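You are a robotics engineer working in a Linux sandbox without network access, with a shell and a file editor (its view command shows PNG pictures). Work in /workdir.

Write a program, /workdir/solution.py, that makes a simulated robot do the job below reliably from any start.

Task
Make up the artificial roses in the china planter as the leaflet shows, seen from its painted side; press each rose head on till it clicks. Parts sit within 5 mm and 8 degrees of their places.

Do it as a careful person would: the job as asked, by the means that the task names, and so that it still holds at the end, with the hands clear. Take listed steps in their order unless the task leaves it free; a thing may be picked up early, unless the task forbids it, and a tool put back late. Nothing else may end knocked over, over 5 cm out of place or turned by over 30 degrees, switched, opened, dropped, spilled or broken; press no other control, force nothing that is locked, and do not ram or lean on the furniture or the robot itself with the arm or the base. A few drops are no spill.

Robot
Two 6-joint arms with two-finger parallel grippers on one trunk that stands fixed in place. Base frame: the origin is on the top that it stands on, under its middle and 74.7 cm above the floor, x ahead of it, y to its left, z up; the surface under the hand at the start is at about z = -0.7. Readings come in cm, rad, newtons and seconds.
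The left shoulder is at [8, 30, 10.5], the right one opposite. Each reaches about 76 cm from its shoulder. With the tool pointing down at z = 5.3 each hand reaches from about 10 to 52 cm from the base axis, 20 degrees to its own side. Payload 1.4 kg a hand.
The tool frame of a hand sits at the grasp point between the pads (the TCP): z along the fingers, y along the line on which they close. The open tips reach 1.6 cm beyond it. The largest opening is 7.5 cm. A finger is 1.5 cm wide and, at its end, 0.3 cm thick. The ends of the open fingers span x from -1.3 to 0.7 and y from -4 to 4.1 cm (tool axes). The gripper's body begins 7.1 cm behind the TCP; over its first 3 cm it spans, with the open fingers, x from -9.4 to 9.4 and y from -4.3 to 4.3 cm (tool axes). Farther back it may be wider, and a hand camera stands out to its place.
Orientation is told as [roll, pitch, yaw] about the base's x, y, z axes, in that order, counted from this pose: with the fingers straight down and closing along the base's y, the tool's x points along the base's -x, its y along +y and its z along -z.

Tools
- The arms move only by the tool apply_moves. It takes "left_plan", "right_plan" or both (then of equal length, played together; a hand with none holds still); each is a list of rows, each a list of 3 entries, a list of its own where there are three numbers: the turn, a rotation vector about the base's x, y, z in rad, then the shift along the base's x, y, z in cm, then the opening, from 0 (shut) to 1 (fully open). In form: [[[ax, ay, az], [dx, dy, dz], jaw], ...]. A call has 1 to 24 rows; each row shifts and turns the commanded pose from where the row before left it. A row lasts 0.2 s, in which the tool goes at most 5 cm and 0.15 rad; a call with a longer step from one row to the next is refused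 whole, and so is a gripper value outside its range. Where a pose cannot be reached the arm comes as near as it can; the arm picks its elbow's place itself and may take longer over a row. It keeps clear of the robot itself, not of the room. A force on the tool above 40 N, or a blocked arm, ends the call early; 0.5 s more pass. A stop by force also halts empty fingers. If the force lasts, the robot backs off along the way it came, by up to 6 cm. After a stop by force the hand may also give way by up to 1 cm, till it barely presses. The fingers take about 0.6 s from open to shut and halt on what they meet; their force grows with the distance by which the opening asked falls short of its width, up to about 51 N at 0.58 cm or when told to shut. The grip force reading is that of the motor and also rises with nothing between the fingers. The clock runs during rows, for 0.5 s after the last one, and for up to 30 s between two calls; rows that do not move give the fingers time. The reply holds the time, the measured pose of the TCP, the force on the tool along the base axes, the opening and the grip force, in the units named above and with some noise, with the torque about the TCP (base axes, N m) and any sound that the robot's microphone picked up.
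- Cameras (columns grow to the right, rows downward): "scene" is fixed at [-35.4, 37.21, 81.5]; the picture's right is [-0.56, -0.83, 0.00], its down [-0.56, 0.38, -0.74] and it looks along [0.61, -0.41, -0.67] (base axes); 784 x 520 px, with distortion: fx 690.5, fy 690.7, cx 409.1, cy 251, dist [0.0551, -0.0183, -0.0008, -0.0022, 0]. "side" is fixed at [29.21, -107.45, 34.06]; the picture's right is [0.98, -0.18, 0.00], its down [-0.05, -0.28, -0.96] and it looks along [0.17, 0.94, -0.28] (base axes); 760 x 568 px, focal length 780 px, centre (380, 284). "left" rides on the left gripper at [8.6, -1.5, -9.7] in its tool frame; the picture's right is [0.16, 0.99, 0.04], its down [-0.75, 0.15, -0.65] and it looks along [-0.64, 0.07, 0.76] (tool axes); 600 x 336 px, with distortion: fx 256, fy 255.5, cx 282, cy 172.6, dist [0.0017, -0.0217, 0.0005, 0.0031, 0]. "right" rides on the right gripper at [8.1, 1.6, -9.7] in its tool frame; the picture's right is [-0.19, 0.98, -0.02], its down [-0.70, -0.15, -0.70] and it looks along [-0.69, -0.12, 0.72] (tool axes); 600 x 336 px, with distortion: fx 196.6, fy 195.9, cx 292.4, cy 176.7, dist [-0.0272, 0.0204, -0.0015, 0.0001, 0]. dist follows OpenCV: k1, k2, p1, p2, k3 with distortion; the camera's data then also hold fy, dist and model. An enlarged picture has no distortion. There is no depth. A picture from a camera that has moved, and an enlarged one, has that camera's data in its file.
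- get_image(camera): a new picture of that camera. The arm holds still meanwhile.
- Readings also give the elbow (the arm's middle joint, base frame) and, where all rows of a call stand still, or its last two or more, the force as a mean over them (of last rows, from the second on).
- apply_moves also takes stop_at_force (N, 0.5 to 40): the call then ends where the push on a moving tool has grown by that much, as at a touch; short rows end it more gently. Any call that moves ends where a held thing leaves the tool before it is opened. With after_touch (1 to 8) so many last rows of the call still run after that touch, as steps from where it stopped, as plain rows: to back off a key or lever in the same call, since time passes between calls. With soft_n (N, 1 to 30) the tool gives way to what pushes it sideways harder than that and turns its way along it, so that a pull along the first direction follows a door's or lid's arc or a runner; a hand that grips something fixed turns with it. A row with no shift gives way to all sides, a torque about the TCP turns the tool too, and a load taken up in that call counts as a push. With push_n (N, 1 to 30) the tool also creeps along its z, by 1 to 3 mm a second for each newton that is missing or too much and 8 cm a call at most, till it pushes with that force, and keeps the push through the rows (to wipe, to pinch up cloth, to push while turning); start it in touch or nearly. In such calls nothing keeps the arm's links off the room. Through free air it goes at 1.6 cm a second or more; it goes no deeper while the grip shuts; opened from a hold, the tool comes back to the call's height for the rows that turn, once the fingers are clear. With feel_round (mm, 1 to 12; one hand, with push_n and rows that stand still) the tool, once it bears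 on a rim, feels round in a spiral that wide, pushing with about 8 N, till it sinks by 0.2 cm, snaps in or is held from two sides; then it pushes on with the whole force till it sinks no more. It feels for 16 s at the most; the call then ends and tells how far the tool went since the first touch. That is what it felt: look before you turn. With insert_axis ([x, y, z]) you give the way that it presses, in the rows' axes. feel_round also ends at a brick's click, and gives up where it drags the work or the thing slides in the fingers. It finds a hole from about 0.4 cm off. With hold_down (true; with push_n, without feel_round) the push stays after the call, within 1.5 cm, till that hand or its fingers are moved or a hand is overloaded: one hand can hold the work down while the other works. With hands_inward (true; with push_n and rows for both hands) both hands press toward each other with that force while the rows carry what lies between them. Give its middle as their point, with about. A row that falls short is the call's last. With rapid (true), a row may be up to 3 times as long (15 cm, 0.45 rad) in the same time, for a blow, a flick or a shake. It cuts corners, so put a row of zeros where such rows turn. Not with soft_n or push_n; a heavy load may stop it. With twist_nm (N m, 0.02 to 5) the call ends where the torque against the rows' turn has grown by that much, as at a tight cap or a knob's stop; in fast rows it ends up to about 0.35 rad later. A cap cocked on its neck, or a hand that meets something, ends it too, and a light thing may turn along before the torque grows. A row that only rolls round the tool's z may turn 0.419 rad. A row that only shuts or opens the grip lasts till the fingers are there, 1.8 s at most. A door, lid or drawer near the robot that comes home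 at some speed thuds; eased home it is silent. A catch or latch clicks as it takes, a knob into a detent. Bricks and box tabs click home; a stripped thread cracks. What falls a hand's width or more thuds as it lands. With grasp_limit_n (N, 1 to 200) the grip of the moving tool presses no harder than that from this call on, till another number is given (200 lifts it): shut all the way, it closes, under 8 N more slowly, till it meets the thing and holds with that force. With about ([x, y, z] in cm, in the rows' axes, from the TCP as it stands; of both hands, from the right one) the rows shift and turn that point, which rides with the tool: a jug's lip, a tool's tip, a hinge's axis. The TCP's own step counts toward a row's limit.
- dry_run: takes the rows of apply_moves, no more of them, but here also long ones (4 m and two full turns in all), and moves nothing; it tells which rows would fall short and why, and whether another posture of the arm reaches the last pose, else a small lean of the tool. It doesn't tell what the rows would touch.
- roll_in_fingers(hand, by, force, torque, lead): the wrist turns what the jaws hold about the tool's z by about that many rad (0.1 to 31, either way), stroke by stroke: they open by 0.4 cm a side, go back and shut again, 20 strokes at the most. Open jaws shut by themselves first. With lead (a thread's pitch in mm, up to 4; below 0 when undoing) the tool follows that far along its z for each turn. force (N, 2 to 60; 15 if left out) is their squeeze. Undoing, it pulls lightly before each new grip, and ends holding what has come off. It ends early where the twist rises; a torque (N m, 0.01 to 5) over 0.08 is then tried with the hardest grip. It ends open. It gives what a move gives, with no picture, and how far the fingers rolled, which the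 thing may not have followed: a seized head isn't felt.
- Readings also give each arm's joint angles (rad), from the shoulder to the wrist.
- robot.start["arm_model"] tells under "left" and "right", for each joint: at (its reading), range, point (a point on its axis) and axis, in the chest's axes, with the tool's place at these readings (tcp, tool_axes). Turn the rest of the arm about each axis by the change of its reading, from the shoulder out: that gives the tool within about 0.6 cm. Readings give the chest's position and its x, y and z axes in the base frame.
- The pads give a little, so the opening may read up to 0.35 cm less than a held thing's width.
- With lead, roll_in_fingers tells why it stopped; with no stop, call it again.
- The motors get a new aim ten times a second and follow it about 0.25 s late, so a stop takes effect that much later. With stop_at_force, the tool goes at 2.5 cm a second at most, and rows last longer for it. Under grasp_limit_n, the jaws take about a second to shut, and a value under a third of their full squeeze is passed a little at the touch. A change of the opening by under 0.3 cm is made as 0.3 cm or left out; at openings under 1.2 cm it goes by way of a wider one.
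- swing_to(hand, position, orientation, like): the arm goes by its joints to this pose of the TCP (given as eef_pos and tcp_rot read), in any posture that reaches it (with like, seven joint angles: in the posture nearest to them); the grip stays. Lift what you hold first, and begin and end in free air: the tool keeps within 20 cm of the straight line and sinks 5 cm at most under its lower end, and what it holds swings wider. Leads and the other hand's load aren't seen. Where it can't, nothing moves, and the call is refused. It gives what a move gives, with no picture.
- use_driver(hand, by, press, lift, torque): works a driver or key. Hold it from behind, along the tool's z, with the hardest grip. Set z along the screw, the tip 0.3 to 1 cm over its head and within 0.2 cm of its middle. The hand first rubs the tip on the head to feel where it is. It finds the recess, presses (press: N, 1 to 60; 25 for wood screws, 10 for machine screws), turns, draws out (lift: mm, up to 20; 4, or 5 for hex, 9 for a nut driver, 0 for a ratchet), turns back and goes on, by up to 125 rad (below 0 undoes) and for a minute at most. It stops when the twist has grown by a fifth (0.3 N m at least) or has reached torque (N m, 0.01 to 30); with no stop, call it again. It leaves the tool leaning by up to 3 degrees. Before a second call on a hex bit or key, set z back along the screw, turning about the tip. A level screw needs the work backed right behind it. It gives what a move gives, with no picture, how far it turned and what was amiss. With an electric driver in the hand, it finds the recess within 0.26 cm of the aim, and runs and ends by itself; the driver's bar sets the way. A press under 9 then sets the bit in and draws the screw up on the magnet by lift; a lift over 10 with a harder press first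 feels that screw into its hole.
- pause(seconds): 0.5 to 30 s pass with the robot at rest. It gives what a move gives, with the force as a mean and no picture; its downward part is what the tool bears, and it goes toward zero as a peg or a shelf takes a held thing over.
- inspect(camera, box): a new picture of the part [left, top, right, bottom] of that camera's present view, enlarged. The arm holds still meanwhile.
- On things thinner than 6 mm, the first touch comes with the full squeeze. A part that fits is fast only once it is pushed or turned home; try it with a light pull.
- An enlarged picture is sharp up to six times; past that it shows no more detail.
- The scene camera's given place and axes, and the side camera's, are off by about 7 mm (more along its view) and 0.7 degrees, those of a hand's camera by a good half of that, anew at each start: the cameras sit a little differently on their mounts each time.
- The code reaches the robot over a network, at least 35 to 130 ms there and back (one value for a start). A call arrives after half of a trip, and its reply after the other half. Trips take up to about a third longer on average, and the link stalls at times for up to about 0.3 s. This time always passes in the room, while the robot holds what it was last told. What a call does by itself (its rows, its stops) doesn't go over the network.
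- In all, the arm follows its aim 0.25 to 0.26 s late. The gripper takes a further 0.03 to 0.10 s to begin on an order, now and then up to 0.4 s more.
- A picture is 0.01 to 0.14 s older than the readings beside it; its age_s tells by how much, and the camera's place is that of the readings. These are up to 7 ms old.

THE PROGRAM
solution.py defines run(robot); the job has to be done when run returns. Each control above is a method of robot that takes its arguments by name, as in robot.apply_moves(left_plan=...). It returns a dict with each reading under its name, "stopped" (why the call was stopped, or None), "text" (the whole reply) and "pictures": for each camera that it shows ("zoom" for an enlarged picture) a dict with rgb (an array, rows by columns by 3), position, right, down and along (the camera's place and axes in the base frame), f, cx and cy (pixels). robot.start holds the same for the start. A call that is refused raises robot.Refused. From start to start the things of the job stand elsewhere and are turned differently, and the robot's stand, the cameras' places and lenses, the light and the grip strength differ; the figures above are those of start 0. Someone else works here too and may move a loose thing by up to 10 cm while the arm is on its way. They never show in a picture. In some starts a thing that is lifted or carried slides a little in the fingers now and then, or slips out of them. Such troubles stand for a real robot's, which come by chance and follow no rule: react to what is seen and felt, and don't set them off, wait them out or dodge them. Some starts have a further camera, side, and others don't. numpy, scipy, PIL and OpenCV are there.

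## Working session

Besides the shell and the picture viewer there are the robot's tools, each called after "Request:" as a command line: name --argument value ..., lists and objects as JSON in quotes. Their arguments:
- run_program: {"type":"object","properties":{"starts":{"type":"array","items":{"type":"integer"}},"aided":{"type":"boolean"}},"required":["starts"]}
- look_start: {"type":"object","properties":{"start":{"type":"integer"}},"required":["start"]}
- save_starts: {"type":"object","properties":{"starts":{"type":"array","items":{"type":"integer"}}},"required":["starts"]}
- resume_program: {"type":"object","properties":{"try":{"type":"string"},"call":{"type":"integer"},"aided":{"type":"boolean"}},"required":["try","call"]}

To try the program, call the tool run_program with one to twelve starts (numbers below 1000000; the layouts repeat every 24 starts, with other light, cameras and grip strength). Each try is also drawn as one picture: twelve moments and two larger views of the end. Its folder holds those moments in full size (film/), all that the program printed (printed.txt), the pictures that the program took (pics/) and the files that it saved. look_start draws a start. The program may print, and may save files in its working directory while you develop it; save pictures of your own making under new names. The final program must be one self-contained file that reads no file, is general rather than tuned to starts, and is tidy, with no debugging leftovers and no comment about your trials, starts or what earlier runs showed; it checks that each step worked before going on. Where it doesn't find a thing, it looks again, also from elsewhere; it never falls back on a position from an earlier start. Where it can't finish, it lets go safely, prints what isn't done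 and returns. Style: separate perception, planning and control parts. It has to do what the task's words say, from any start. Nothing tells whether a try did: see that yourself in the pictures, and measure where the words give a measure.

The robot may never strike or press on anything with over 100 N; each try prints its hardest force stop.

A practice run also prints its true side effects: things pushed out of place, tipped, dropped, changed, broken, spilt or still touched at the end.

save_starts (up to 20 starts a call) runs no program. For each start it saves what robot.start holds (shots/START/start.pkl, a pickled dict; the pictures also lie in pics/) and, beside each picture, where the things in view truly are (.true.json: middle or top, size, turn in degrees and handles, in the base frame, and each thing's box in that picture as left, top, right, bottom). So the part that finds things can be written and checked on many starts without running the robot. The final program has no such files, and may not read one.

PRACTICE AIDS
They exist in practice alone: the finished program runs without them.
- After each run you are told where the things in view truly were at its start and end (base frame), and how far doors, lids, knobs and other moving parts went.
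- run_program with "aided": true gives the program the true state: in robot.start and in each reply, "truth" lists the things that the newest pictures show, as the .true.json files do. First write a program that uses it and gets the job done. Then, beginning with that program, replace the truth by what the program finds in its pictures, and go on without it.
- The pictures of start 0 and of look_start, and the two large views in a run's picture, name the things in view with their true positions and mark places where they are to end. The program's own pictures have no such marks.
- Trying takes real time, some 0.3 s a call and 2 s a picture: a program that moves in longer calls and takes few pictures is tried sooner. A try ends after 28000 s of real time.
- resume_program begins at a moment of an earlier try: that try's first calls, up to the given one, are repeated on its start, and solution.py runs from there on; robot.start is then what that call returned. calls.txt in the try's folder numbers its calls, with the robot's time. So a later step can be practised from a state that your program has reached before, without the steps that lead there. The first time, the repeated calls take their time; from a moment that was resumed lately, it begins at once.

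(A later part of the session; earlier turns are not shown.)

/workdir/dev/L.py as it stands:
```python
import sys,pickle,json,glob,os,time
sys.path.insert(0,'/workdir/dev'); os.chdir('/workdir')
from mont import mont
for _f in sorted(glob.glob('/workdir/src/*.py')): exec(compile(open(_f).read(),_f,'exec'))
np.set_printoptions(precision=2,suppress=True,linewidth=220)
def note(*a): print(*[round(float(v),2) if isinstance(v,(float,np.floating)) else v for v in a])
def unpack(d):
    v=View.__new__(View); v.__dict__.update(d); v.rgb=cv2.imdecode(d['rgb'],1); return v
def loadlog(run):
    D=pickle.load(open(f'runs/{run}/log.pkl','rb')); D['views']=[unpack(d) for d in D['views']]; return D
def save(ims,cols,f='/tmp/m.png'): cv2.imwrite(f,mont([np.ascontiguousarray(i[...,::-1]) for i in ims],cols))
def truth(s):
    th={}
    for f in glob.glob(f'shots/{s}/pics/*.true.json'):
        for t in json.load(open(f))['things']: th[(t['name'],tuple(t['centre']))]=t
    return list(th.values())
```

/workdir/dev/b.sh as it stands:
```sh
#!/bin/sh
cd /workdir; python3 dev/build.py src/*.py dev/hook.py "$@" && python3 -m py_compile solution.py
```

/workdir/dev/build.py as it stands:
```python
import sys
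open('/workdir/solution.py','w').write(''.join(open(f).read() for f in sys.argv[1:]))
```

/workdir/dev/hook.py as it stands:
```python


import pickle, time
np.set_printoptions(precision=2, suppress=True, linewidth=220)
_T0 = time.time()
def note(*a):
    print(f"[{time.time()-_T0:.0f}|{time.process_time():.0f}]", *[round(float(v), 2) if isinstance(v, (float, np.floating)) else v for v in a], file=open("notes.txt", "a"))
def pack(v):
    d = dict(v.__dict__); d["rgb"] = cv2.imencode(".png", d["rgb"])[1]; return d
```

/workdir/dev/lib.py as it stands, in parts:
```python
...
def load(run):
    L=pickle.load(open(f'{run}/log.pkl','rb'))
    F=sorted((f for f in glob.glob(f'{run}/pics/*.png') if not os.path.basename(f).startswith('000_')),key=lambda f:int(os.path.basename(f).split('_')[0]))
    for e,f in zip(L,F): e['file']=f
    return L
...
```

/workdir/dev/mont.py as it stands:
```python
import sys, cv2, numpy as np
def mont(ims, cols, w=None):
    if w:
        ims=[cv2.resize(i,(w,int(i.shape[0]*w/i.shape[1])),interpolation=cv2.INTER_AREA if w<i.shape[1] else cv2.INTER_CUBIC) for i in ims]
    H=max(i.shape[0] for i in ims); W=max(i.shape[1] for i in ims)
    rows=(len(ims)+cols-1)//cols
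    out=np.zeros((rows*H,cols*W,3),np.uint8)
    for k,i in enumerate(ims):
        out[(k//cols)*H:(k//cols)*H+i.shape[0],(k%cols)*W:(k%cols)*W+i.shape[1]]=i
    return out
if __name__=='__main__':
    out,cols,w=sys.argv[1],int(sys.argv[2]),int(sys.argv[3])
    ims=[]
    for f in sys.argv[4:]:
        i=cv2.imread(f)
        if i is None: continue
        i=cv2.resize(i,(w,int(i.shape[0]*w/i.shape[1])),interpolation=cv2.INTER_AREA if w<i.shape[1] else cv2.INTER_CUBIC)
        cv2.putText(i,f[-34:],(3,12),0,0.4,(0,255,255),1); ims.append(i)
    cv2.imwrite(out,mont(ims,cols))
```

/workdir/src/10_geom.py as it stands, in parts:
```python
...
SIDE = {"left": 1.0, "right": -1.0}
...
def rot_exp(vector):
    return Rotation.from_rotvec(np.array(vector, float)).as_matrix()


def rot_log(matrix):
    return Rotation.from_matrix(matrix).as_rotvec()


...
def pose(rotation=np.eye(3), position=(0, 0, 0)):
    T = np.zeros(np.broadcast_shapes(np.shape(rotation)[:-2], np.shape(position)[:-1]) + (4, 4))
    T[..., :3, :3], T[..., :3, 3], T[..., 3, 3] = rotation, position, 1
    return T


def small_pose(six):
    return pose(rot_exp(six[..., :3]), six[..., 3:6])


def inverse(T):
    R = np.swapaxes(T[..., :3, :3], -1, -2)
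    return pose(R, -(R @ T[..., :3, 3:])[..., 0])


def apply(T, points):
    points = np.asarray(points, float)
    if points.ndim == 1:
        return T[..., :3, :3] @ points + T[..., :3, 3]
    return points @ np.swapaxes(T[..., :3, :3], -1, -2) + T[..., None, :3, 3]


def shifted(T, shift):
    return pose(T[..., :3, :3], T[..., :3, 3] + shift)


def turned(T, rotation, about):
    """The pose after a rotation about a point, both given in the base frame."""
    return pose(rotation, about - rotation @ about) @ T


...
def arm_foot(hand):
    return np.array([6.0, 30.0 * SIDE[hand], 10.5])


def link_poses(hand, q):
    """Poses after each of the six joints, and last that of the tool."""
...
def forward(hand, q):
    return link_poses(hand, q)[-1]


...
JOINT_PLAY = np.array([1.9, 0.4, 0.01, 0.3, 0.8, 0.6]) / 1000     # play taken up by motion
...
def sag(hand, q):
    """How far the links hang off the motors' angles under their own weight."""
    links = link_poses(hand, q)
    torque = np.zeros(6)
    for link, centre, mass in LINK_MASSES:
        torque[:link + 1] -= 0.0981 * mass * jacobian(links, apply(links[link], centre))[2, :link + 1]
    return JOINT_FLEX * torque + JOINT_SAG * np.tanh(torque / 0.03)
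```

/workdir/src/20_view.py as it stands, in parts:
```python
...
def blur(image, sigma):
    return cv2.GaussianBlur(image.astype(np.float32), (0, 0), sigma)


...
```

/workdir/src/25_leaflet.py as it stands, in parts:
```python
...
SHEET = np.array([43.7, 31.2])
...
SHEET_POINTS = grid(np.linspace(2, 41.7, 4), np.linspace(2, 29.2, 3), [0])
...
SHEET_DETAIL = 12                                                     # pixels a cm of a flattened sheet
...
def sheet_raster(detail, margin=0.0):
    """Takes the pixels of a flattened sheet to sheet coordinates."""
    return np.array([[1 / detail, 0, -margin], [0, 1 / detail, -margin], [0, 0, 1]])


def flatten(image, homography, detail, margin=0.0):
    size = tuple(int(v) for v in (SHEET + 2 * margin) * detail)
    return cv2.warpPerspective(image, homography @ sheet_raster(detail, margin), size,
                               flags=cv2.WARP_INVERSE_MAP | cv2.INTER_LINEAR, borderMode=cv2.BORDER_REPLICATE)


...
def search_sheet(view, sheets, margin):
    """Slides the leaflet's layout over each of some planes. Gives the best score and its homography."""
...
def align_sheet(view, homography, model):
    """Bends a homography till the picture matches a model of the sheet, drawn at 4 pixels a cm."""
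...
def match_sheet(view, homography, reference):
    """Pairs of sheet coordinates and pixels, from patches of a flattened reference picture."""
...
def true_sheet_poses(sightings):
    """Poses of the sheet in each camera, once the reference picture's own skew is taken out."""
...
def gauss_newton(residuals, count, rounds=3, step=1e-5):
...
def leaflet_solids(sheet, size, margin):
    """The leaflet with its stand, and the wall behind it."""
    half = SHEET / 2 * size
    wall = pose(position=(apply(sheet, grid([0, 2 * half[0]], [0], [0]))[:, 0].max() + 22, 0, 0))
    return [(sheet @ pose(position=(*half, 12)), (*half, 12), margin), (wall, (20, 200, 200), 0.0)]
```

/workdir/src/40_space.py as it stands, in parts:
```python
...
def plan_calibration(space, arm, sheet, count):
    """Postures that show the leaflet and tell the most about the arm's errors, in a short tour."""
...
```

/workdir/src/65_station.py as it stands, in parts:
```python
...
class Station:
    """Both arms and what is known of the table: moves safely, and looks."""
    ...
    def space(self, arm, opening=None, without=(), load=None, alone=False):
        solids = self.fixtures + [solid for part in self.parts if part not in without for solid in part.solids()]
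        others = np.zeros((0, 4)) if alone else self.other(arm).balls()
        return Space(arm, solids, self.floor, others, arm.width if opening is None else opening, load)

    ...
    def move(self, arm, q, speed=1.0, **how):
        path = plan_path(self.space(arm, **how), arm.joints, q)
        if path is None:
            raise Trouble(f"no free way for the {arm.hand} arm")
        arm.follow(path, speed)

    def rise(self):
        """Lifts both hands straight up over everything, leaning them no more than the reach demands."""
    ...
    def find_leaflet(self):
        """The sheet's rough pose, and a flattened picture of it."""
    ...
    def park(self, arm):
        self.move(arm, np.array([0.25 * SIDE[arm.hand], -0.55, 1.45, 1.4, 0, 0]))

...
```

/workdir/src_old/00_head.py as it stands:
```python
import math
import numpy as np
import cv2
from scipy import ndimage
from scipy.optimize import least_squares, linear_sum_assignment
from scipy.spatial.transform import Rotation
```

```bash
cd /workdir
cat > exp/s2.py <<'EOF'
def run(robot):
    st=Station(robot); st.rise()
    sheet,reference=st.find_leaflet(); reference=reference.mean(2)
    model = flatten(blur(reference, 1.3), np.linalg.inv(sheet_raster(SHEET_DETAIL)), 4)
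    st.fixtures = leaflet_solids(sheet, 1.0, 5.0); S=[];P=[]
    planes = [sheet @ pose(position=(0, 0, depth)) for depth in (-6, -3, 0, 3, 6)]
    for arm in st.arms: st.park(arm)
    T={(t['name'],tuple(t['centre'])):t for c in ('side','scene') for t in robot.get_image(camera=c)['truth']}
    for phase in (0,1):
      if phase:
        st.floor=8; st.fixtures+=[(pose(position=t['centre']),(0,0,t['size'][2]/2),3.) for t in T.values() if 'flower stem' in t['name']]
      for arm in st.arms:
        for q in plan_calibration(st.space(arm), arm, sheet, 14):
            try: st.move(arm, q)
            except Trouble as e: note(e); continue
            view = st.view(arm, apply(sheet, SHEET_POINTS), 3.0)
            pairs = match_sheet(view, align_sheet(view, search_sheet(view, planes, 8.0)[1], model)[1], reference)
            if pairs is not None: S.append((view,*pairs)); P.append((arm.hand,arm.read,arm.play,phase))
        st.park(arm)
    pickle.dump(dict(P=P,seen=true_sheet_poses(S),sheet=sheet,mounts={a.hand:a.mount for a in st.arms},start={k:v for k,v in robot.start.items() if k!='pictures'},T=list(T.values())),open('log.pkl','wb'))
EOF
dev/b.sh exp/s2.py
```

```text
(no output)
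```

Request:
run_program --starts '[5,13,8]' --aided true

```text
start 5: the program ran to its end; ended at 186 s after 128 calls; force stops 0; side effects: none; picture: runs/025_start5/film.png
truly, at the start (base frame, cm): china planter middle [37.8, -24.8, 2.0], turned -93.0 degrees; stem block middle [17.5, -21.3, 2.2], turned -86.0 degrees; short flower stem middle [41.7, 12.5, 5.5], turned -90.0 degrees; medium flower stem middle [41.8, 0.4, 7.1], turned -90.0 degrees; leaf pair middle [35.0, 7.4, 0.1], turned 166.0 degrees; long flower stem middle [41.4, 16.6, 8.8], turned -90.0 degrees; leaf pair middle [25.3, -6.2, 0.1], turned -101.0 degrees; medium flower stem middle [41.7, 8.3, 7.1], turned -90.0 degrees; leaf pair middle [18.5, 3.2, 0.1], turned 104.0 degrees; short flower stem middle [41.8, 4.4, 5.5], turned -90.0 degrees; yellow rose head middle [9.7, -52.1, 0.9], turned -131.0 degrees; white rose head middle [55.7, -62.5, 0.9], turned 150.0 degrees; blue rose head middle [51.6, -52.2, 0.9], turned 117.0 degrees; red rose head middle [29.5, -67.0, 0.9], turned -169.0 degrees; pink rose head middle [47.0, -30.3, 0.9], turned 33.0 degrees; rose planter leaflet middle [63.3, -20.7, 13.5], turned -92.0 degrees
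truly, at the end (base frame, cm): china planter middle [37.8, -24.8, 2.0], turned -93.0 degrees; stem block middle [17.5, -21.3, 2.2], turned -86.0 degrees; short flower stem middle [41.7, 12.5, 5.5], turned -90.0 degrees; medium flower stem middle [41.8, 0.4, 7.1], turned -90.0 degrees; leaf pair middle [35.0, 7.4, 0.1], turned 166.0 degrees; long flower stem middle [41.4, 16.6, 8.8], turned -90.0 degrees; leaf pair middle [25.3, -6.2, 0.1], turned -101.0 degrees; medium flower stem middle [41.7, 8.3, 7.1], turned -90.0 degrees; leaf pair middle [18.5, 3.2, 0.1], turned 104.0 degrees; short flower stem middle [41.8, 4.4, 5.5], turned -90.0 degrees; yellow rose head middle [9.7, -52.1, 0.9], turned -131.0 degrees; white rose head middle [55.7, -62.5, 0.9], turned 150.0 degrees; blue rose head middle [51.6, -52.2, 0.9], turned 117.0 degrees; red rose head middle [29.5, -67.0, 0.9], turned -169.0 degrees; pink rose head middle [47.0, -30.3, 0.9], turned 33.0 degrees

start 13: the program ran to its end; ended at 177 s after 128 calls; force stops 0; side effects: none; picture: runs/025_start13/film.png
truly, at the start (base frame, cm): china planter middle [34.7, 10.6, 2.7], turned -42.0 degrees; stem block middle [12.4, 5.9, 2.9], turned 108.0 degrees; short flower stem middle [34.1, 31.6, 6.6], turned -76.0 degrees; medium flower stem middle [30.9, 44.6, 8.4], turned -76.0 degrees; leaf pair middle [31.7, 57.7, 0.7], turned -18.0 degrees; long flower stem middle [30.4, 48.7, 10.2], turned -66.0 degrees; leaf pair middle [37.6, 35.0, 0.6], turned -168.0 degrees; medium flower stem middle [33.0, 35.9, 8.4], turned -76.0 degrees; leaf pair middle [18.3, 40.7, 1.7], turned 28.0 degrees; short flower stem middle [32.0, 40.3, 6.6], turned -76.0 degrees; blue rose head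 middle [55.5, -8.0, 1.5], turned 158.0 degrees; yellow rose head middle [42.3, -40.0, 1.5], turned 80.0 degrees; white rose head middle [36.3, -14.0, 2.5], turned -89.0 degrees; red rose head middle [23.3, -21.8, 1.5], turned -98.0 degrees; pink rose head middle [52.4, -32.0, 1.5], turned 68.0 degrees
truly, at the end (base frame, cm): china planter middle [34.7, 10.6, 2.7], turned -42.0 degrees; stem block middle [12.4, 5.9, 2.9], turned 108.0 degrees; short flower stem middle [34.1, 31.6, 6.6], turned -76.0 degrees; medium flower stem middle [30.9, 44.6, 8.4], turned -76.0 degrees; leaf pair middle [31.7, 57.7, 0.7], turned -18.0 degrees; long flower stem middle [30.4, 48.7, 10.2], turned -66.0 degrees; leaf pair middle [37.6, 35.0, 0.6], turned -168.0 degrees; medium flower stem middle [33.0, 35.9, 8.4], turned -76.0 degrees; leaf pair middle [18.3, 40.7, 1.7], turned 28.0 degrees; short flower stem middle [32.0, 40.3, 6.6], turned -76.0 degrees; blue rose head middle [55.5, -8.0, 1.5], turned 158.0 degrees; yellow rose head middle [42.3, -40.0, 1.5], turned 80.0 degrees; white rose head middle [36.3, -14.0, 2.5], turned -89.0 degrees; red rose head middle [23.3, -21.8, 1.5], turned -98.0 degrees; pink rose head middle [52.4, -32.0, 1.5], turned 68.0 degrees; rose planter leaflet middle [57.9, 22.1, 13.7], turned -82.0 degrees

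start 8: the program ran to its end; ended at 180 s after 128 calls; force stops 0; side effects: none; picture: runs/025_start8/film.png
truly, at the start (base frame, cm): china planter middle [29.3, 5.0, 1.8], turned -118.0 degrees; stem block middle [23.8, 22.6, 2.0], turned 59.0 degrees; short flower stem middle [53.3, 29.7, 5.1], turned -121.0 degrees; medium flower stem middle [49.3, 23.1, 6.7], turned -121.0 degrees; leaf pair middle [36.6, 25.2, 0.0], turned 177.0 degrees; long flower stem middle [57.1, 36.5, 8.3], turned -121.0 degrees; leaf pair middle [69.6, 32.9, 0.0], turned 169.0 degrees; medium flower stem middle [55.4, 33.0, 6.7], turned -121.0 degrees; leaf pair middle [27.1, 48.2, 0.0], turned 177.0 degrees; short flower stem middle [51.3, 26.4, 5.1], turned -121.0 degrees; yellow rose head middle [18.7, -21.2, 1.7], turned 91.0 degrees; red rose head middle [44.6, 5.9, 0.7], turned -32.0 degrees; white rose head middle [35.2, -7.5, 0.7], turned 11.0 degrees; pink rose head middle [41.9, -24.5, 0.7], turned 113.0 degrees; blue rose head middle [-0.5, -10.9, 0.7], turned 116.0 degrees; rose planter leaflet middle [59.8, -2.0, 13.1], turned -123.0 degrees
truly, at the end (base frame, cm): china planter middle [29.3, 5.0, 1.8], turned -118.0 degrees; stem block middle [23.8, 22.6, 2.0], turned 59.0 degrees; short flower stem middle [53.3, 29.7, 5.1], turned -121.0 degrees; medium flower stem middle [49.3, 23.1, 6.7], turned -121.0 degrees; leaf pair middle [36.6, 25.2, 0.0], turned 177.0 degrees; long flower stem middle [57.1, 36.5, 8.3], turned -121.0 degrees; leaf pair middle [69.6, 32.9, 0.0], turned 169.0 degrees; medium flower stem middle [55.4, 33.0, 6.7], turned -121.0 degrees; leaf pair middle [27.1, 48.2, 0.0], turned 177.0 degrees; short flower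 stem middle [51.3, 26.4, 5.1], turned -121.0 degrees; yellow rose head middle [18.7, -21.2, 1.7], turned 91.0 degrees; red rose head middle [44.6, 5.9, 0.7], turned -32.0 degrees; white rose head middle [35.2, -7.5, 0.7], turned 11.0 degrees; pink rose head middle [41.9, -24.5, 0.7], turned 113.0 degrees; blue rose head middle [-0.5, -10.9, 0.7], turned 116.0 degrees
```

```bash
cd /workdir && cat runs/025_*/notes.txt; cat > dev/fit2.py <<'EOF'
exec(open('dev/L.py').read())
N={'off':[.06]*6,'he':[.007]*3+[.4]*3,'bl':[.001],'bt':[2.]*3,'br':[.05]*3,'tr':[.06]*3,'wr':[.06]*3,'sag':[1.]*6,'geo':([.01]*3+[.5]*3)*6,'tt':[2.]*3}
def fit(D,terms,show=False,use=None):
    hands=np.array([p[0] for p in D['P']]); Q=np.array([p[1] for p in D['P']]); PL=np.array([p[2] for p in D['P']]); SG=np.array([sag(p[0],p[1]) for p in D['P']])
    idx={};n=7;sig=[.1]*3+[8.]*3+[.1]
    for h in SIDE:
        for t in terms: idx[h,t]=slice(n,n+len(N[t])); n+=len(N[t]); sig+=N[t]
    mid=np.r_[SHEET/2,0]
    def err(x):
        M=np.array(D['seen']); M[:,:3,3]*=1+x[6]; R=np.zeros((len(M),6))
        for h in SIDE:
            g=lambda t:x[idx[h,t]] if (h,t) in idx else np.zeros(len(N[t])); o=hands==h
            q=Q[o]+g('off')+SG[o]*(1+g('sag'))-PL[o]*(JOINT_PLAY+np.r_[g('bl'),np.zeros(5)])
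            if 'geo' in terms:
                Ls=link_poses(h,q); G=g('geo').reshape(6,6); T=Ls[0]
                for k in range(6): T=T@small_pose(G[k])@inverse(Ls[k])@Ls[k+1]
            else: T=forward(h,q)
            T=shifted(turned(T,rot_exp(g('br')),arm_foot(h)),g('bt')); T=pose(rot_exp(g('wr'))@T[:,:3,:3]@rot_exp(g('tr')),T[:,:3,3])@pose(position=g('tt'))
            m=inverse(D['sheet']@small_pose(x[:6]))@T@D['mounts'][h]@small_pose(g('he'))@M[o]
            R[o]=np.c_[rot_log(m[:,:3,:3])/.002,(apply(m,mid)-mid)/.08]
        return R
    u=np.ones(len(Q),bool) if use is None else use
    x=gauss_newton(lambda x:np.r_[err(x)[u].ravel(),x/np.array(sig)],n)
    print(terms,round(float(np.sqrt((err(x)**2).mean())),2),'sheet',apply(D['sheet']@small_pose(x[:6]),mid*(1+x[6])),round(43.7*(1+x[6]),2))
    if show:
        for k,s in idx.items():
            if k[1] not in('geo','bl'): print('   ',k,x[s]*np.where(np.array(N[k[1]])<.1,1000,1))
    return x,idx
if __name__=='__main__':
  for s in (5,13,8):
    D=pickle.load(open(f'runs/025_start{s}/log.pkl','rb')); print(s,len(D['P']),[(t['centre'],t['size'],t['yaw']) for t in D['T'] if 'leaflet' in t['name']])
    for t in ([],['bt'],['tr'],['wr'],['tt'],['bt','br','tr','wr','tt','sag']): fit(D,['off','he','bl']+t)
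EOF
python3 dev/fit2.py
```

```text
5 56 []
['off', 'he', 'bl'] 1.56 sheet [ 62.3  -17.99  13.24] 45.04
['off', 'he', 'bl', 'bt'] 1.41 sheet [ 61.8  -19.73  13.3 ] 45.18
['off', 'he', 'bl', 'tr'] 1.56 sheet [ 62.3  -17.99  13.24] 45.04
['off', 'he', 'bl', 'wr'] 1.45 sheet [ 62.22 -17.89  13.06] 45.02
['off', 'he', 'bl', 'tt'] 1.56 sheet [ 62.3  -17.99  13.24] 45.04
['off', 'he', 'bl', 'bt', 'br', 'tr', 'wr', 'tt', 'sag'] 1.26 sheet [ 61.7  -19.52  13.42] 45.15
13 55 [([57.9, 22.1, 13.7], [44.6, 20.4, 28.2], -82.0)]
['off', 'he', 'bl'] 1.76 sheet [54.11 23.86 13.5 ] 44.22
['off', 'he', 'bl', 'bt'] 1.72 sheet [54.78 22.79 13.44] 44.38
['off', 'he', 'bl', 'tr'] 1.76 sheet [54.11 23.86 13.5 ] 44.22
['off', 'he', 'bl', 'wr'] 1.64 sheet [54.18 23.91 13.56] 44.26
['off', 'he', 'bl', 'tt'] 1.76 sheet [54.11 23.86 13.5 ] 44.22
['off', 'he', 'bl', 'bt', 'br', 'tr', 'wr', 'tt', 'sag'] 1.56 sheet [54.72 23.07 13.86] 44.44
8 54 []
['off', 'he', 'bl'] 1.24 sheet [59.49 -1.37 12.2 ] 42.71
['off', 'he', 'bl', 'bt'] 1.24 sheet [59.49 -0.66 12.18] 42.7
['off', 'he', 'bl', 'tr'] 1.24 sheet [59.48 -1.37 12.2 ] 42.71
['off', 'he', 'bl', 'wr'] 1.23 sheet [59.44 -1.34 12.14] 42.7
['off', 'he', 'bl', 'tt'] 1.24 sheet [59.49 -1.38 12.2 ] 42.71
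['off', 'he', 'bl', 'bt', 'br', 'tr', 'wr', 'tt', 'sag'] 1.14 sheet [59.49 -0.63 11.8 ] 42.75cat: 'runs/025_*/notes.txt': No such file or directory
```

```bash
cd /workdir && ls -la . src dev exp && wc -l src/*.py
```

```text
.:
total 100
drwxr-xr-x 11 agent agent  4096 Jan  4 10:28 .
drwxr-xr-x 22 root  root   4096 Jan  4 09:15 ..
drwxr-xr-x  2 agent agent  4096 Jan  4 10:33 __pycache__
drwxr-xr-x  2 agent agent  4096 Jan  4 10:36 dev
drwxr-xr-x  2 agent agent  4096 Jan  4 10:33 exp
drwxr-xr-x  2 agent agent  4096 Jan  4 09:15 pics
drwxr-xr-x 41 agent agent  4096 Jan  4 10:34 runs
drwxr-xr-x 42 agent agent  4096 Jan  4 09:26 shots
-rw-r--r--  1 agent agent 50460 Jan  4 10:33 solution.py
drwxr-xr-x  2 agent agent  4096 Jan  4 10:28 src
drwxr-xr-x  2 agent agent  4096 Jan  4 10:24 src_old
drwxr-xr-x  3 agent agent  4096 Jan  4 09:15 start0

dev:
total 812
drwxr-xr-x  2 agent agent   4096 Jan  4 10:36 .
drwxr-xr-x 11 agent agent   4096 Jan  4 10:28 ..
-rw-r--r--  1 agent agent    893 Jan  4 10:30 L.py
-rw-r--r--  1 agent agent   1224 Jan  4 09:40 ana4.py
-rw-r--r--  1 agent agent   1038 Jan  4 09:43 ana4b.py
-rwxr-xr-x  1 agent agent    107 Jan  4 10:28 b.sh
-rw-r--r--  1 agent agent     97 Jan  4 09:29 build.py
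-rw-r--r--  1 agent agent   2124 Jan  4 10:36 fit2.py
-rw-r--r--  1 agent agent   3399 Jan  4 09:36 fiterr.py
-rw-r--r--  1 agent agent   1326 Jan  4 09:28 fitkin.py
-rw-r--r--  1 agent agent    738 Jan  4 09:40 fitkin2.py
-rw-r--r--  1 agent agent    384 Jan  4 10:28 hook.py
-rw-r--r--  1 agent agent    567 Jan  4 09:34 lib.py
-rw-r--r--  1 agent agent   2502 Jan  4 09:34 match.py
-rw-r--r--  1 agent agent    893 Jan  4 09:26 mont.py
-rw-r--r--  1 agent agent 745798 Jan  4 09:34 ref.png
-rw-r--r--  1 agent agent   1400 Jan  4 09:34 ref.py
-rw-r--r--  1 agent agent    256 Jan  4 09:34 refpose.npy
-rw-r--r--  1 agent agent   1810 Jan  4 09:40 stiff.py
-rw-r--r--  1 agent agent    924 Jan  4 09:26 tab.py
-rw-r--r--  1 agent agent    909 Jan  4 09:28 tab2.py

exp:
total 72
drwxr-xr-x  2 agent agent 4096 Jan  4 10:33 .
drwxr-xr-x 11 agent agent 4096 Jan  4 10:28 ..
-rw-r--r--  1 agent agent 2621 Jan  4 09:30 base1.py
-rw-r--r--  1 agent agent 1375 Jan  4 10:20 base2.py
-rw-r--r--  1 agent agent  899 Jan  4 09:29 e1.py
-rw-r--r--  1 agent agent 1703 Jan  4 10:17 e10.py
-rw-r--r--  1 agent agent  765 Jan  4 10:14 e11.py
-rw-r--r--  1 agent agent 1484 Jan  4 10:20 e12.py
-rw-r--r--  1 agent agent 1581 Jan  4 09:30 e2.py
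-rw-r--r--  1 agent agent 1459 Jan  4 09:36 e3.py
-rw-r--r--  1 agent agent 1496 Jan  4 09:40 e4.py
-rw-r--r--  1 agent agent 1266 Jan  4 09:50 e5.py
-rw-r--r--  1 agent agent  872 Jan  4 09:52 e6.py
-rw-r--r--  1 agent agent 1859 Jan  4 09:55 e7.py
-rw-r--r--  1 agent agent 1621 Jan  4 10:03 e8.py
-rw-r--r--  1 agent agent 1461 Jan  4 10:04 e9.py
-rw-r--r--  1 agent agent  398 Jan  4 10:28 s1.py
-rw-r--r--  1 agent agent 1359 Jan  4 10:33 s2.py

src:
total 72
drwxr-xr-x  2 agent agent  4096 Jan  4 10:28 .
drwxr-xr-x 11 agent agent  4096 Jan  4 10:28 ..
-rw-r--r--  1 agent agent   688 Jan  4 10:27 00_head.py
-rw-r--r--  1 agent agent  6086 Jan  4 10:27 10_geom.py
-rw-r--r--  1 agent agent  3370 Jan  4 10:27 12_body.py
-rw-r--r--  1 agent agent  3467 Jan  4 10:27 20_view.py
-rw-r--r--  1 agent agent  9253 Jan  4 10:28 25_leaflet.py
-rw-r--r--  1 agent agent 10448 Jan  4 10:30 40_space.py
-rw-r--r--  1 agent agent  9034 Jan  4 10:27 60_arm.py
-rw-r--r--  1 agent agent  6371 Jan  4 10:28 65_station.py
   20 src/00_head.py
  185 src/10_geom.py
   57 src/12_body.py
   72 src/20_view.py
  177 src/25_leaflet.py
  191 src/40_space.py
  164 src/60_arm.py
  125 src/65_station.py
  991 total
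```

```bash
cd /workdir && cat src/00_head.py src/10_geom.py src/12_body.py src/20_view.py
```

```text
"""Makes up the rose planter kit: block, stems, leaves and rose heads, in the leaflet's order.

Both arms are calibrated on the leaflet, which also gives the order of the colours. The hand
cameras then survey the table. Each part is fitted by one hand while the other one watches.
"""
import math

import cv2
import numpy as np
from scipy import ndimage
from scipy.optimize import least_squares, linear_sum_assignment
from scipy.sparse.csgraph import dijkstra
from scipy.spatial.distance import cdist
from scipy.spatial.transform import Rotation

RANDOM = np.random.default_rng(1)


class Trouble(Exception):
    """A step did not go as planned; the caller looks again and tries anew."""


# =============================================================================================
# Geometry and kinematics (cm, rad; a pose is a 4 x 4 matrix in the base frame)
# =============================================================================================

UP = np.array([0.0, 0.0, 1.0])
TOOL_DOWN = np.diag([-1.0, 1.0, -1.0])
SIDE = {"left": 1.0, "right": -1.0}
SHOULDER_OUT, UPPER_ARM, FOREARM, FOREARM_BEND = 2.0, 26.40, 25.224, 0.2412
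WRIST_LINK, HAND_LENGTH, HAND_CRANK = 7.40, 16.65, 4.40
JOINT_LOW = np.array([-2.58, -1.535, 0.45, -1.535, -1.535, -2.059])
JOINT_HIGH = np.array([2.58, 2.059, 3.054, 1.535, 1.535, 2.059])
FULL_OPENING = 7.5


def unit(v):
    v = np.asarray(v, float)
    return v / np.maximum(np.linalg.norm(v, axis=-1, keepdims=True), 1e-12)


def length(v):
    return np.sqrt(np.einsum("...i,...i", v, v))


def wrap(angle, period=2 * math.pi):
    return (angle + period / 2) % period - period / 2


def heading(angle):
    return np.stack([np.cos(angle), np.sin(angle), np.zeros(np.shape(angle))], -1)


def bearing(v):
    return np.arctan2(v[..., 1], v[..., 0])


def angle_between(a, b):
    return np.arccos(np.clip((unit(a) * unit(b)).sum(-1), -1, 1))


def grid(*axes):
    """Every combination of the given values, one to a row."""
    return np.stack(np.meshgrid(*axes, indexing="ij"), -1).reshape(-1, len(axes))


def rot_axis(axis, angle):
    i, j = (axis + 1) % 3, (axis + 2) % 3
    R = np.zeros(np.shape(angle) + (3, 3))
    R[..., axis, axis] = 1
    R[..., i, i] = R[..., j, j] = np.cos(angle)
    R[..., j, i] = np.sin(angle)
    R[..., i, j] = -R[..., j, i]
    return R


def rot_x(angle):
    return rot_axis(0, angle)


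def rot_y(angle):
    return rot_axis(1, angle)


def rot_z(angle):
    return rot_axis(2, angle)


def rot_exp(vector):
    return Rotation.from_rotvec(np.array(vector, float)).as_matrix()


def rot_log(matrix):
    return Rotation.from_matrix(matrix).as_rotvec()


def rot_between(a, b):
    """The smallest rotation that turns direction a into direction b."""
    return rot_exp(unit(np.cross(a, b) + [1e-9, 0, 0]) * angle_between(a, b)[..., None])


def pose(rotation=np.eye(3), position=(0, 0, 0)):
    T = np.zeros(np.broadcast_shapes(np.shape(rotation)[:-2], np.shape(position)[:-1]) + (4, 4))
    T[..., :3, :3], T[..., :3, 3], T[..., 3, 3] = rotation, position, 1
    return T


def small_pose(six):
    return pose(rot_exp(six[..., :3]), six[..., 3:6])


def inverse(T):
    R = np.swapaxes(T[..., :3, :3], -1, -2)
    return pose(R, -(R @ T[..., :3, 3:])[..., 0])


def apply(T, points):
    points = np.asarray(points, float)
    if points.ndim == 1:
        return T[..., :3, :3] @ points + T[..., :3, 3]
    return points @ np.swapaxes(T[..., :3, :3], -1, -2) + T[..., None, :3, 3]


def shifted(T, shift):
    return pose(T[..., :3, :3], T[..., :3, 3] + shift)


def turned(T, rotation, about):
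    """The pose after a rotation about a point, both given in the base frame."""
    return pose(rotation, about - rotation @ about) @ T


def tool_rotation(azimuth, tilt):
    """Fingers leaning by tilt from straight down toward azimuth, closing on a level line."""
    return rot_z(azimuth) @ rot_y(-tilt) @ TOOL_DOWN


def arm_foot(hand):
    return np.array([6.0, 30.0 * SIDE[hand], 10.5])


def link_poses(hand, q):
    """Poses after each of the six joints, and last that of the tool."""
    q = np.moveaxis(np.asarray(q, float), -1, 0)
    steps = (pose(rot_y(q[1]), (SHOULDER_OUT, 0, 0)), pose(rot_y(q[2] - FOREARM_BEND), (0, 0, UPPER_ARM)),
             pose(rot_y(q[3] + FOREARM_BEND), (0, 0, FOREARM)), pose(rot_x(q[4]), (0, 0, WRIST_LINK)),
             pose(rot_z(q[5])), pose(position=(HAND_CRANK, 0, HAND_LENGTH)))
    links = [pose(rot_z(q[0]), arm_foot(hand))]
    for step in steps:
        links.append(links[-1] @ step)
    return links


def forward(hand, q):
    return link_poses(hand, q)[-1]


def wrist_centre(T):
    return apply(T, (-HAND_CRANK, 0, -HAND_LENGTH))


def solve_joints(hand, T):
    """Joint angles for tool poses, and the angle that is left to the nearest limit (below 0: out of reach)."""
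    R = T[..., :3, :3]
    wrist = wrist_centre(T) - arm_foot(hand)
    q1 = bearing(wrist)
    M = rot_z(-q1) @ R
    pitch = np.arctan2(M[..., 0, 2], M[..., 2, 2]) % (2 * math.pi)
    out = length(wrist[..., :2]) - SHOULDER_OUT - WRIST_LINK * np.sin(pitch)
    up = wrist[..., 2] - WRIST_LINK * np.cos(pitch)
    c = np.clip((out * out + up * up - UPPER_ARM ** 2 - FOREARM ** 2) / (2 * UPPER_ARM * FOREARM), -1, 1)
    bend = np.arccos(c)
    q2 = np.arctan2(out, up) - np.arctan2(FOREARM * np.sin(bend), UPPER_ARM + FOREARM * c)
    q3 = bend + FOREARM_BEND
    q = np.stack([q1, q2, q3, pitch - q2 - q3, -np.arcsin(np.clip(M[..., 1, 2], -1, 1)),
                  np.arctan2(M[..., 1, 0], M[..., 1, 1])], -1)
    return q, joint_room(q)


def joint_room(q):
    return np.minimum(q - JOINT_LOW, JOINT_HIGH - q).min(-1)


JOINT_AXIS = (2, 1, 1, 1, 0, 2)
LINK_MASSES = ((1, (0, 0, 13), 1.3), (2, (-1, 0, 13), 1.0), (3, (0, 0, 4), 0.45),
               (4, (0, 0, 3), 0.4), (5, (1, 0, 9), 0.6))          # link, centre, kg
JOINT_FLEX = np.array([0, 0.75, 1.0, 4.2, 8.5, 0]) / 1000         # rad per N m
JOINT_SAG = np.array([0, 1.0, 0, 0.7, 1.0, 2.0]) / 1000           # play taken up by weight
JOINT_PLAY = np.array([1.9, 0.4, 0.01, 0.3, 0.8, 0.6]) / 1000     # play taken up by motion


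def jacobian(links, point):
    """Rows: the point's shift, then the turn, for each joint's unit step."""
    axes = np.array([links[j][:3, JOINT_AXIS[j]] for j in range(6)])
    arms = point - np.array([links[j][:3, 3] for j in range(6)])
    return np.vstack([np.cross(axes, arms).T, axes.T])


def sag(hand, q):
    """How far the links hang off the motors' angles under their own weight."""
    links = link_poses(hand, q)
    torque = np.zeros(6)
    for link, centre, mass in LINK_MASSES:
        torque[:link + 1] -= 0.0981 * mass * jacobian(links, apply(links[link], centre))[2, :link + 1]
    return JOINT_FLEX * torque + JOINT_SAG * np.tanh(torque / 0.03)


# ---- The robot's shape: balls (x, y, z, radius) on its links, and the fingers as wedges ----

UPPER_ARM_BALLS = np.linspace([0, 0, 0, 4.8], [0, 0, 26.4, 4.8], 6)
FOREARM_BALLS = np.linspace([-5.8, 0, 1.4, 4.8], [0, 0, 25.2, 4.5], 6)
WRIST_BALLS = np.array([[-7, 0, 7.4, 5.2], [0, 0, 3.5, 4.0]])
PALM_BALLS = np.vstack([np.linspace([-4.4, 0, -17, 3.8], [-4.4, 0, -10, 3.8], 3), [[-8.3, 0, -9.8, 2.1]],
                        grid([-8, -4.4, -0.8], [-2.9, 0, 2.9], [-6.9], [2.2])])
FINGER_BALLS = np.array([[0.4, 0.1, 1.3, 0.32], [-0.4, 0.1, 1.3, 0.32], [0.3, 0.2, 0.4, 0.42],
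                         [-1.2, 0.2, 0.4, 0.42], [0.1, 0.4, -0.9, 0.6], [-1.2, 0.4, -0.9, 0.6],
                         [-2.4, 0.4, -0.9, 0.6], [-0.1, 0.7, -2.4, 0.85], [-2, 0.7, -2.4, 0.85],
                         [-3.8, 0.7, -2.4, 0.85], [-0.5, 1.3, -4.2, 1.4], [-3, 1.3, -4.2, 1.4],
                         [-5.6, 1.3, -4.4, 1.4], [-1, 1.5, -6, 1.7], [-4.4, 1.5, -6, 1.7], [-8, 1.5, -6, 1.7]])
FINGER_SIDES = [[0, -1, 0, 0.1], [1, 0, 0, 0.85], [-1, 0, 1, 2.4]]         # inside: n . p <= d
FINGER_WEDGES = np.array([FINGER_SIDES + [[0, 0, 1, 1.75], [0, 0, -1, 1.6], [0, 1, 0.19, 0.7]],
                          FINGER_SIDES + [[0, 0, 1, -1.6], [0, 0, -1, 7.0], [0, 1, 0.46, 0.3]]])
STAND_BALLS = np.vstack([np.linspace([0, 0, 10, 2.5], [0, 0, 70, 2.5], 16), [[0, 0, 3, 6.5]],
                         grid([6], [-30, 30], [3, 8], [5]), grid([6], [-37, -23, 23, 37], [0], [4.5])])


def arm_balls(hand, q, opening, mount):
    """Centres and radii of the balls that cover an arm; those of the two fingers come last."""
    links = link_poses(hand, q)
    camera = np.r_[apply(mount, (0, 0, -1.1)), 2.0]
    stalk = np.linspace([0, 0.5 * camera[1], -12.3, 1.2], camera - [1.8, 0, 0.4, 0.8], 4)
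    finger = FINGER_BALLS + [0, opening / 2, 0, 0]
    groups = ((1, UPPER_ARM_BALLS), (2, FOREARM_BALLS), (3, WRIST_BALLS),
              (6, np.vstack([PALM_BALLS, camera, stalk, finger, finger * [1, -1, 1, 1]])))
    return (np.concatenate([apply(links[link], balls[:, :3]) for link, balls in groups], -2),
            np.concatenate([balls[:, 3] for _, balls in groups]))


def finger_wedges(tool, opening):
    """Bounding planes of both fingers, in the frame in which the tool's pose is given."""
    wedges = []
    for side in (1, -1):
        normals = (FINGER_WEDGES[..., :3] * [1, side, 1]) @ tool[:3, :3].T
        reach = FINGER_WEDGES[..., 3] + normals @ apply(tool, (0, side * opening / 2, 0))
        wedges.extend(np.concatenate([normals, reach[..., None]], -1))
    return wedges


def first_hit(eye, rays, balls=None, wedges=()):
    """How far each unit ray from the eye gets before it meets a ball or a wedge."""
    reach = np.full(len(rays), np.inf)
    if balls is not None:
        along = rays @ (balls[:, :3] - eye).T
        inside = balls[:, 3] ** 2 - length(balls[:, :3] - eye) ** 2 + along ** 2
        entry = along - np.sqrt(np.maximum(inside, 0))
        reach = np.where((inside > 0) & (entry > 1.5), entry, np.inf).min(1)
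    for planes in wedges:
        rate = rays @ planes[:, :3].T + 1e-12
        crossing = (planes[:, 3] - planes[:, :3] @ eye) / rate
        entry, leave = np.where(rate < 0, crossing, 0).max(1), np.where(rate > 0, crossing, np.inf).min(1)
        reach = np.where(entry < leave, np.minimum(reach, entry), reach)
    return reach


# =============================================================================================
# Perception
# =============================================================================================

class View:
    """An undistorted picture, its camera's pose, and the robot's parts that may stand in its way."""

    def __init__(self, picture, camera, hand=None, balls=None, wedges=()):
        self.rgb = np.ascontiguousarray(picture["rgb"])
        self.f, self.centre = picture["f"], np.array([picture["cx"], picture["cy"]]) - 0.5
        self.size = np.array(self.rgb.shape[1::-1])
        self.camera, self.hand, self.balls, self.wedges = camera, hand, balls, wedges

    @property
    def eye(self):
        return self.camera[:3, 3]

    @property
    def matrix(self):
        return np.array([[self.f, 0, self.centre[0]], [0, self.f, self.centre[1]], [0, 0, 1]])

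    def project(self, points):
        local = (points - self.eye) @ self.camera[:3, :3]
        return np.clip(self.f * local[..., :2] / np.maximum(local[..., 2:], 1e-6) + self.centre, -9999, 9999)

    def rays(self, pixels):
        return unit(np.c_[(pixels - self.centre) / self.f, np.ones(len(pixels))]) @ self.camera[:3, :3].T

    def frames(self, pixels, border=0):
        return ((pixels >= border) & (pixels <= self.size - 1 - border)).all(-1)

    def shows(self, points, border=0):
        reach = first_hit(self.eye, unit(points - self.eye), self.balls, self.wedges)
        return self.frames(self.project(points), border) & (reach > length(points - self.eye))

    def pixels_per_cm(self, point):
        return self.f / max((point - self.eye) @ self.camera[:3, 2], 1.0)

    def free_range(self):
        """For each pixel, the distance at which the robot blocks the view."""
        columns, rows = np.arange(1.5, self.size[0] + 1.5, 4), np.arange(1.5, self.size[1] + 1.5, 4)
        reach = first_hit(self.eye, self.rays(grid(rows, columns)[:, ::-1]), self.balls, self.wedges)
        coarse = np.minimum(reach, 999).reshape(len(rows), len(columns)).astype(np.float32)
        return cv2.resize(coarse, None, fx=4, fy=4, interpolation=cv2.INTER_NEAREST)[:self.size[1], :self.size[0]]

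    def cut(self, points, margin, detail):
        """The part of the picture round some points, with at most detail pixels a cm; None if it is outside."""
        scale, pixels = self.pixels_per_cm(points.mean(0)), self.project(points)
        low = np.clip(pixels.min(0) - margin * scale, 0, self.size).astype(int)
        high = np.clip(pixels.max(0) + margin * scale, 0, self.size).astype(int)
        factor = min(1.0, detail / scale)
        if ((high - low) * factor).min() < 8:
            return None
        rgb = cv2.resize(self.rgb[low[1]:high[1], low[0]:high[0]], None, fx=factor, fy=factor,
                         interpolation=cv2.INTER_AREA)
        cx, cy = (self.centre + 0.5 - low) * factor
        return View(dict(rgb=rgb, f=self.f * factor, cx=cx, cy=cy), self.camera, self.hand, self.balls, self.wedges)


def sample(image, pixels):
    """Values of an image between its pixels, for a 2-D array of places."""
    return cv2.remap(image, pixels.astype(np.float32), None, cv2.INTER_LINEAR, borderMode=cv2.BORDER_REPLICATE)


def blur(image, sigma):
    return cv2.GaussianBlur(image.astype(np.float32), (0, 0), sigma)


def peak_offset(before, peak, after):
    return np.clip(0.5 * (before - after) / np.minimum(before - 2 * peak + after, -1e-9), -1, 1)
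```

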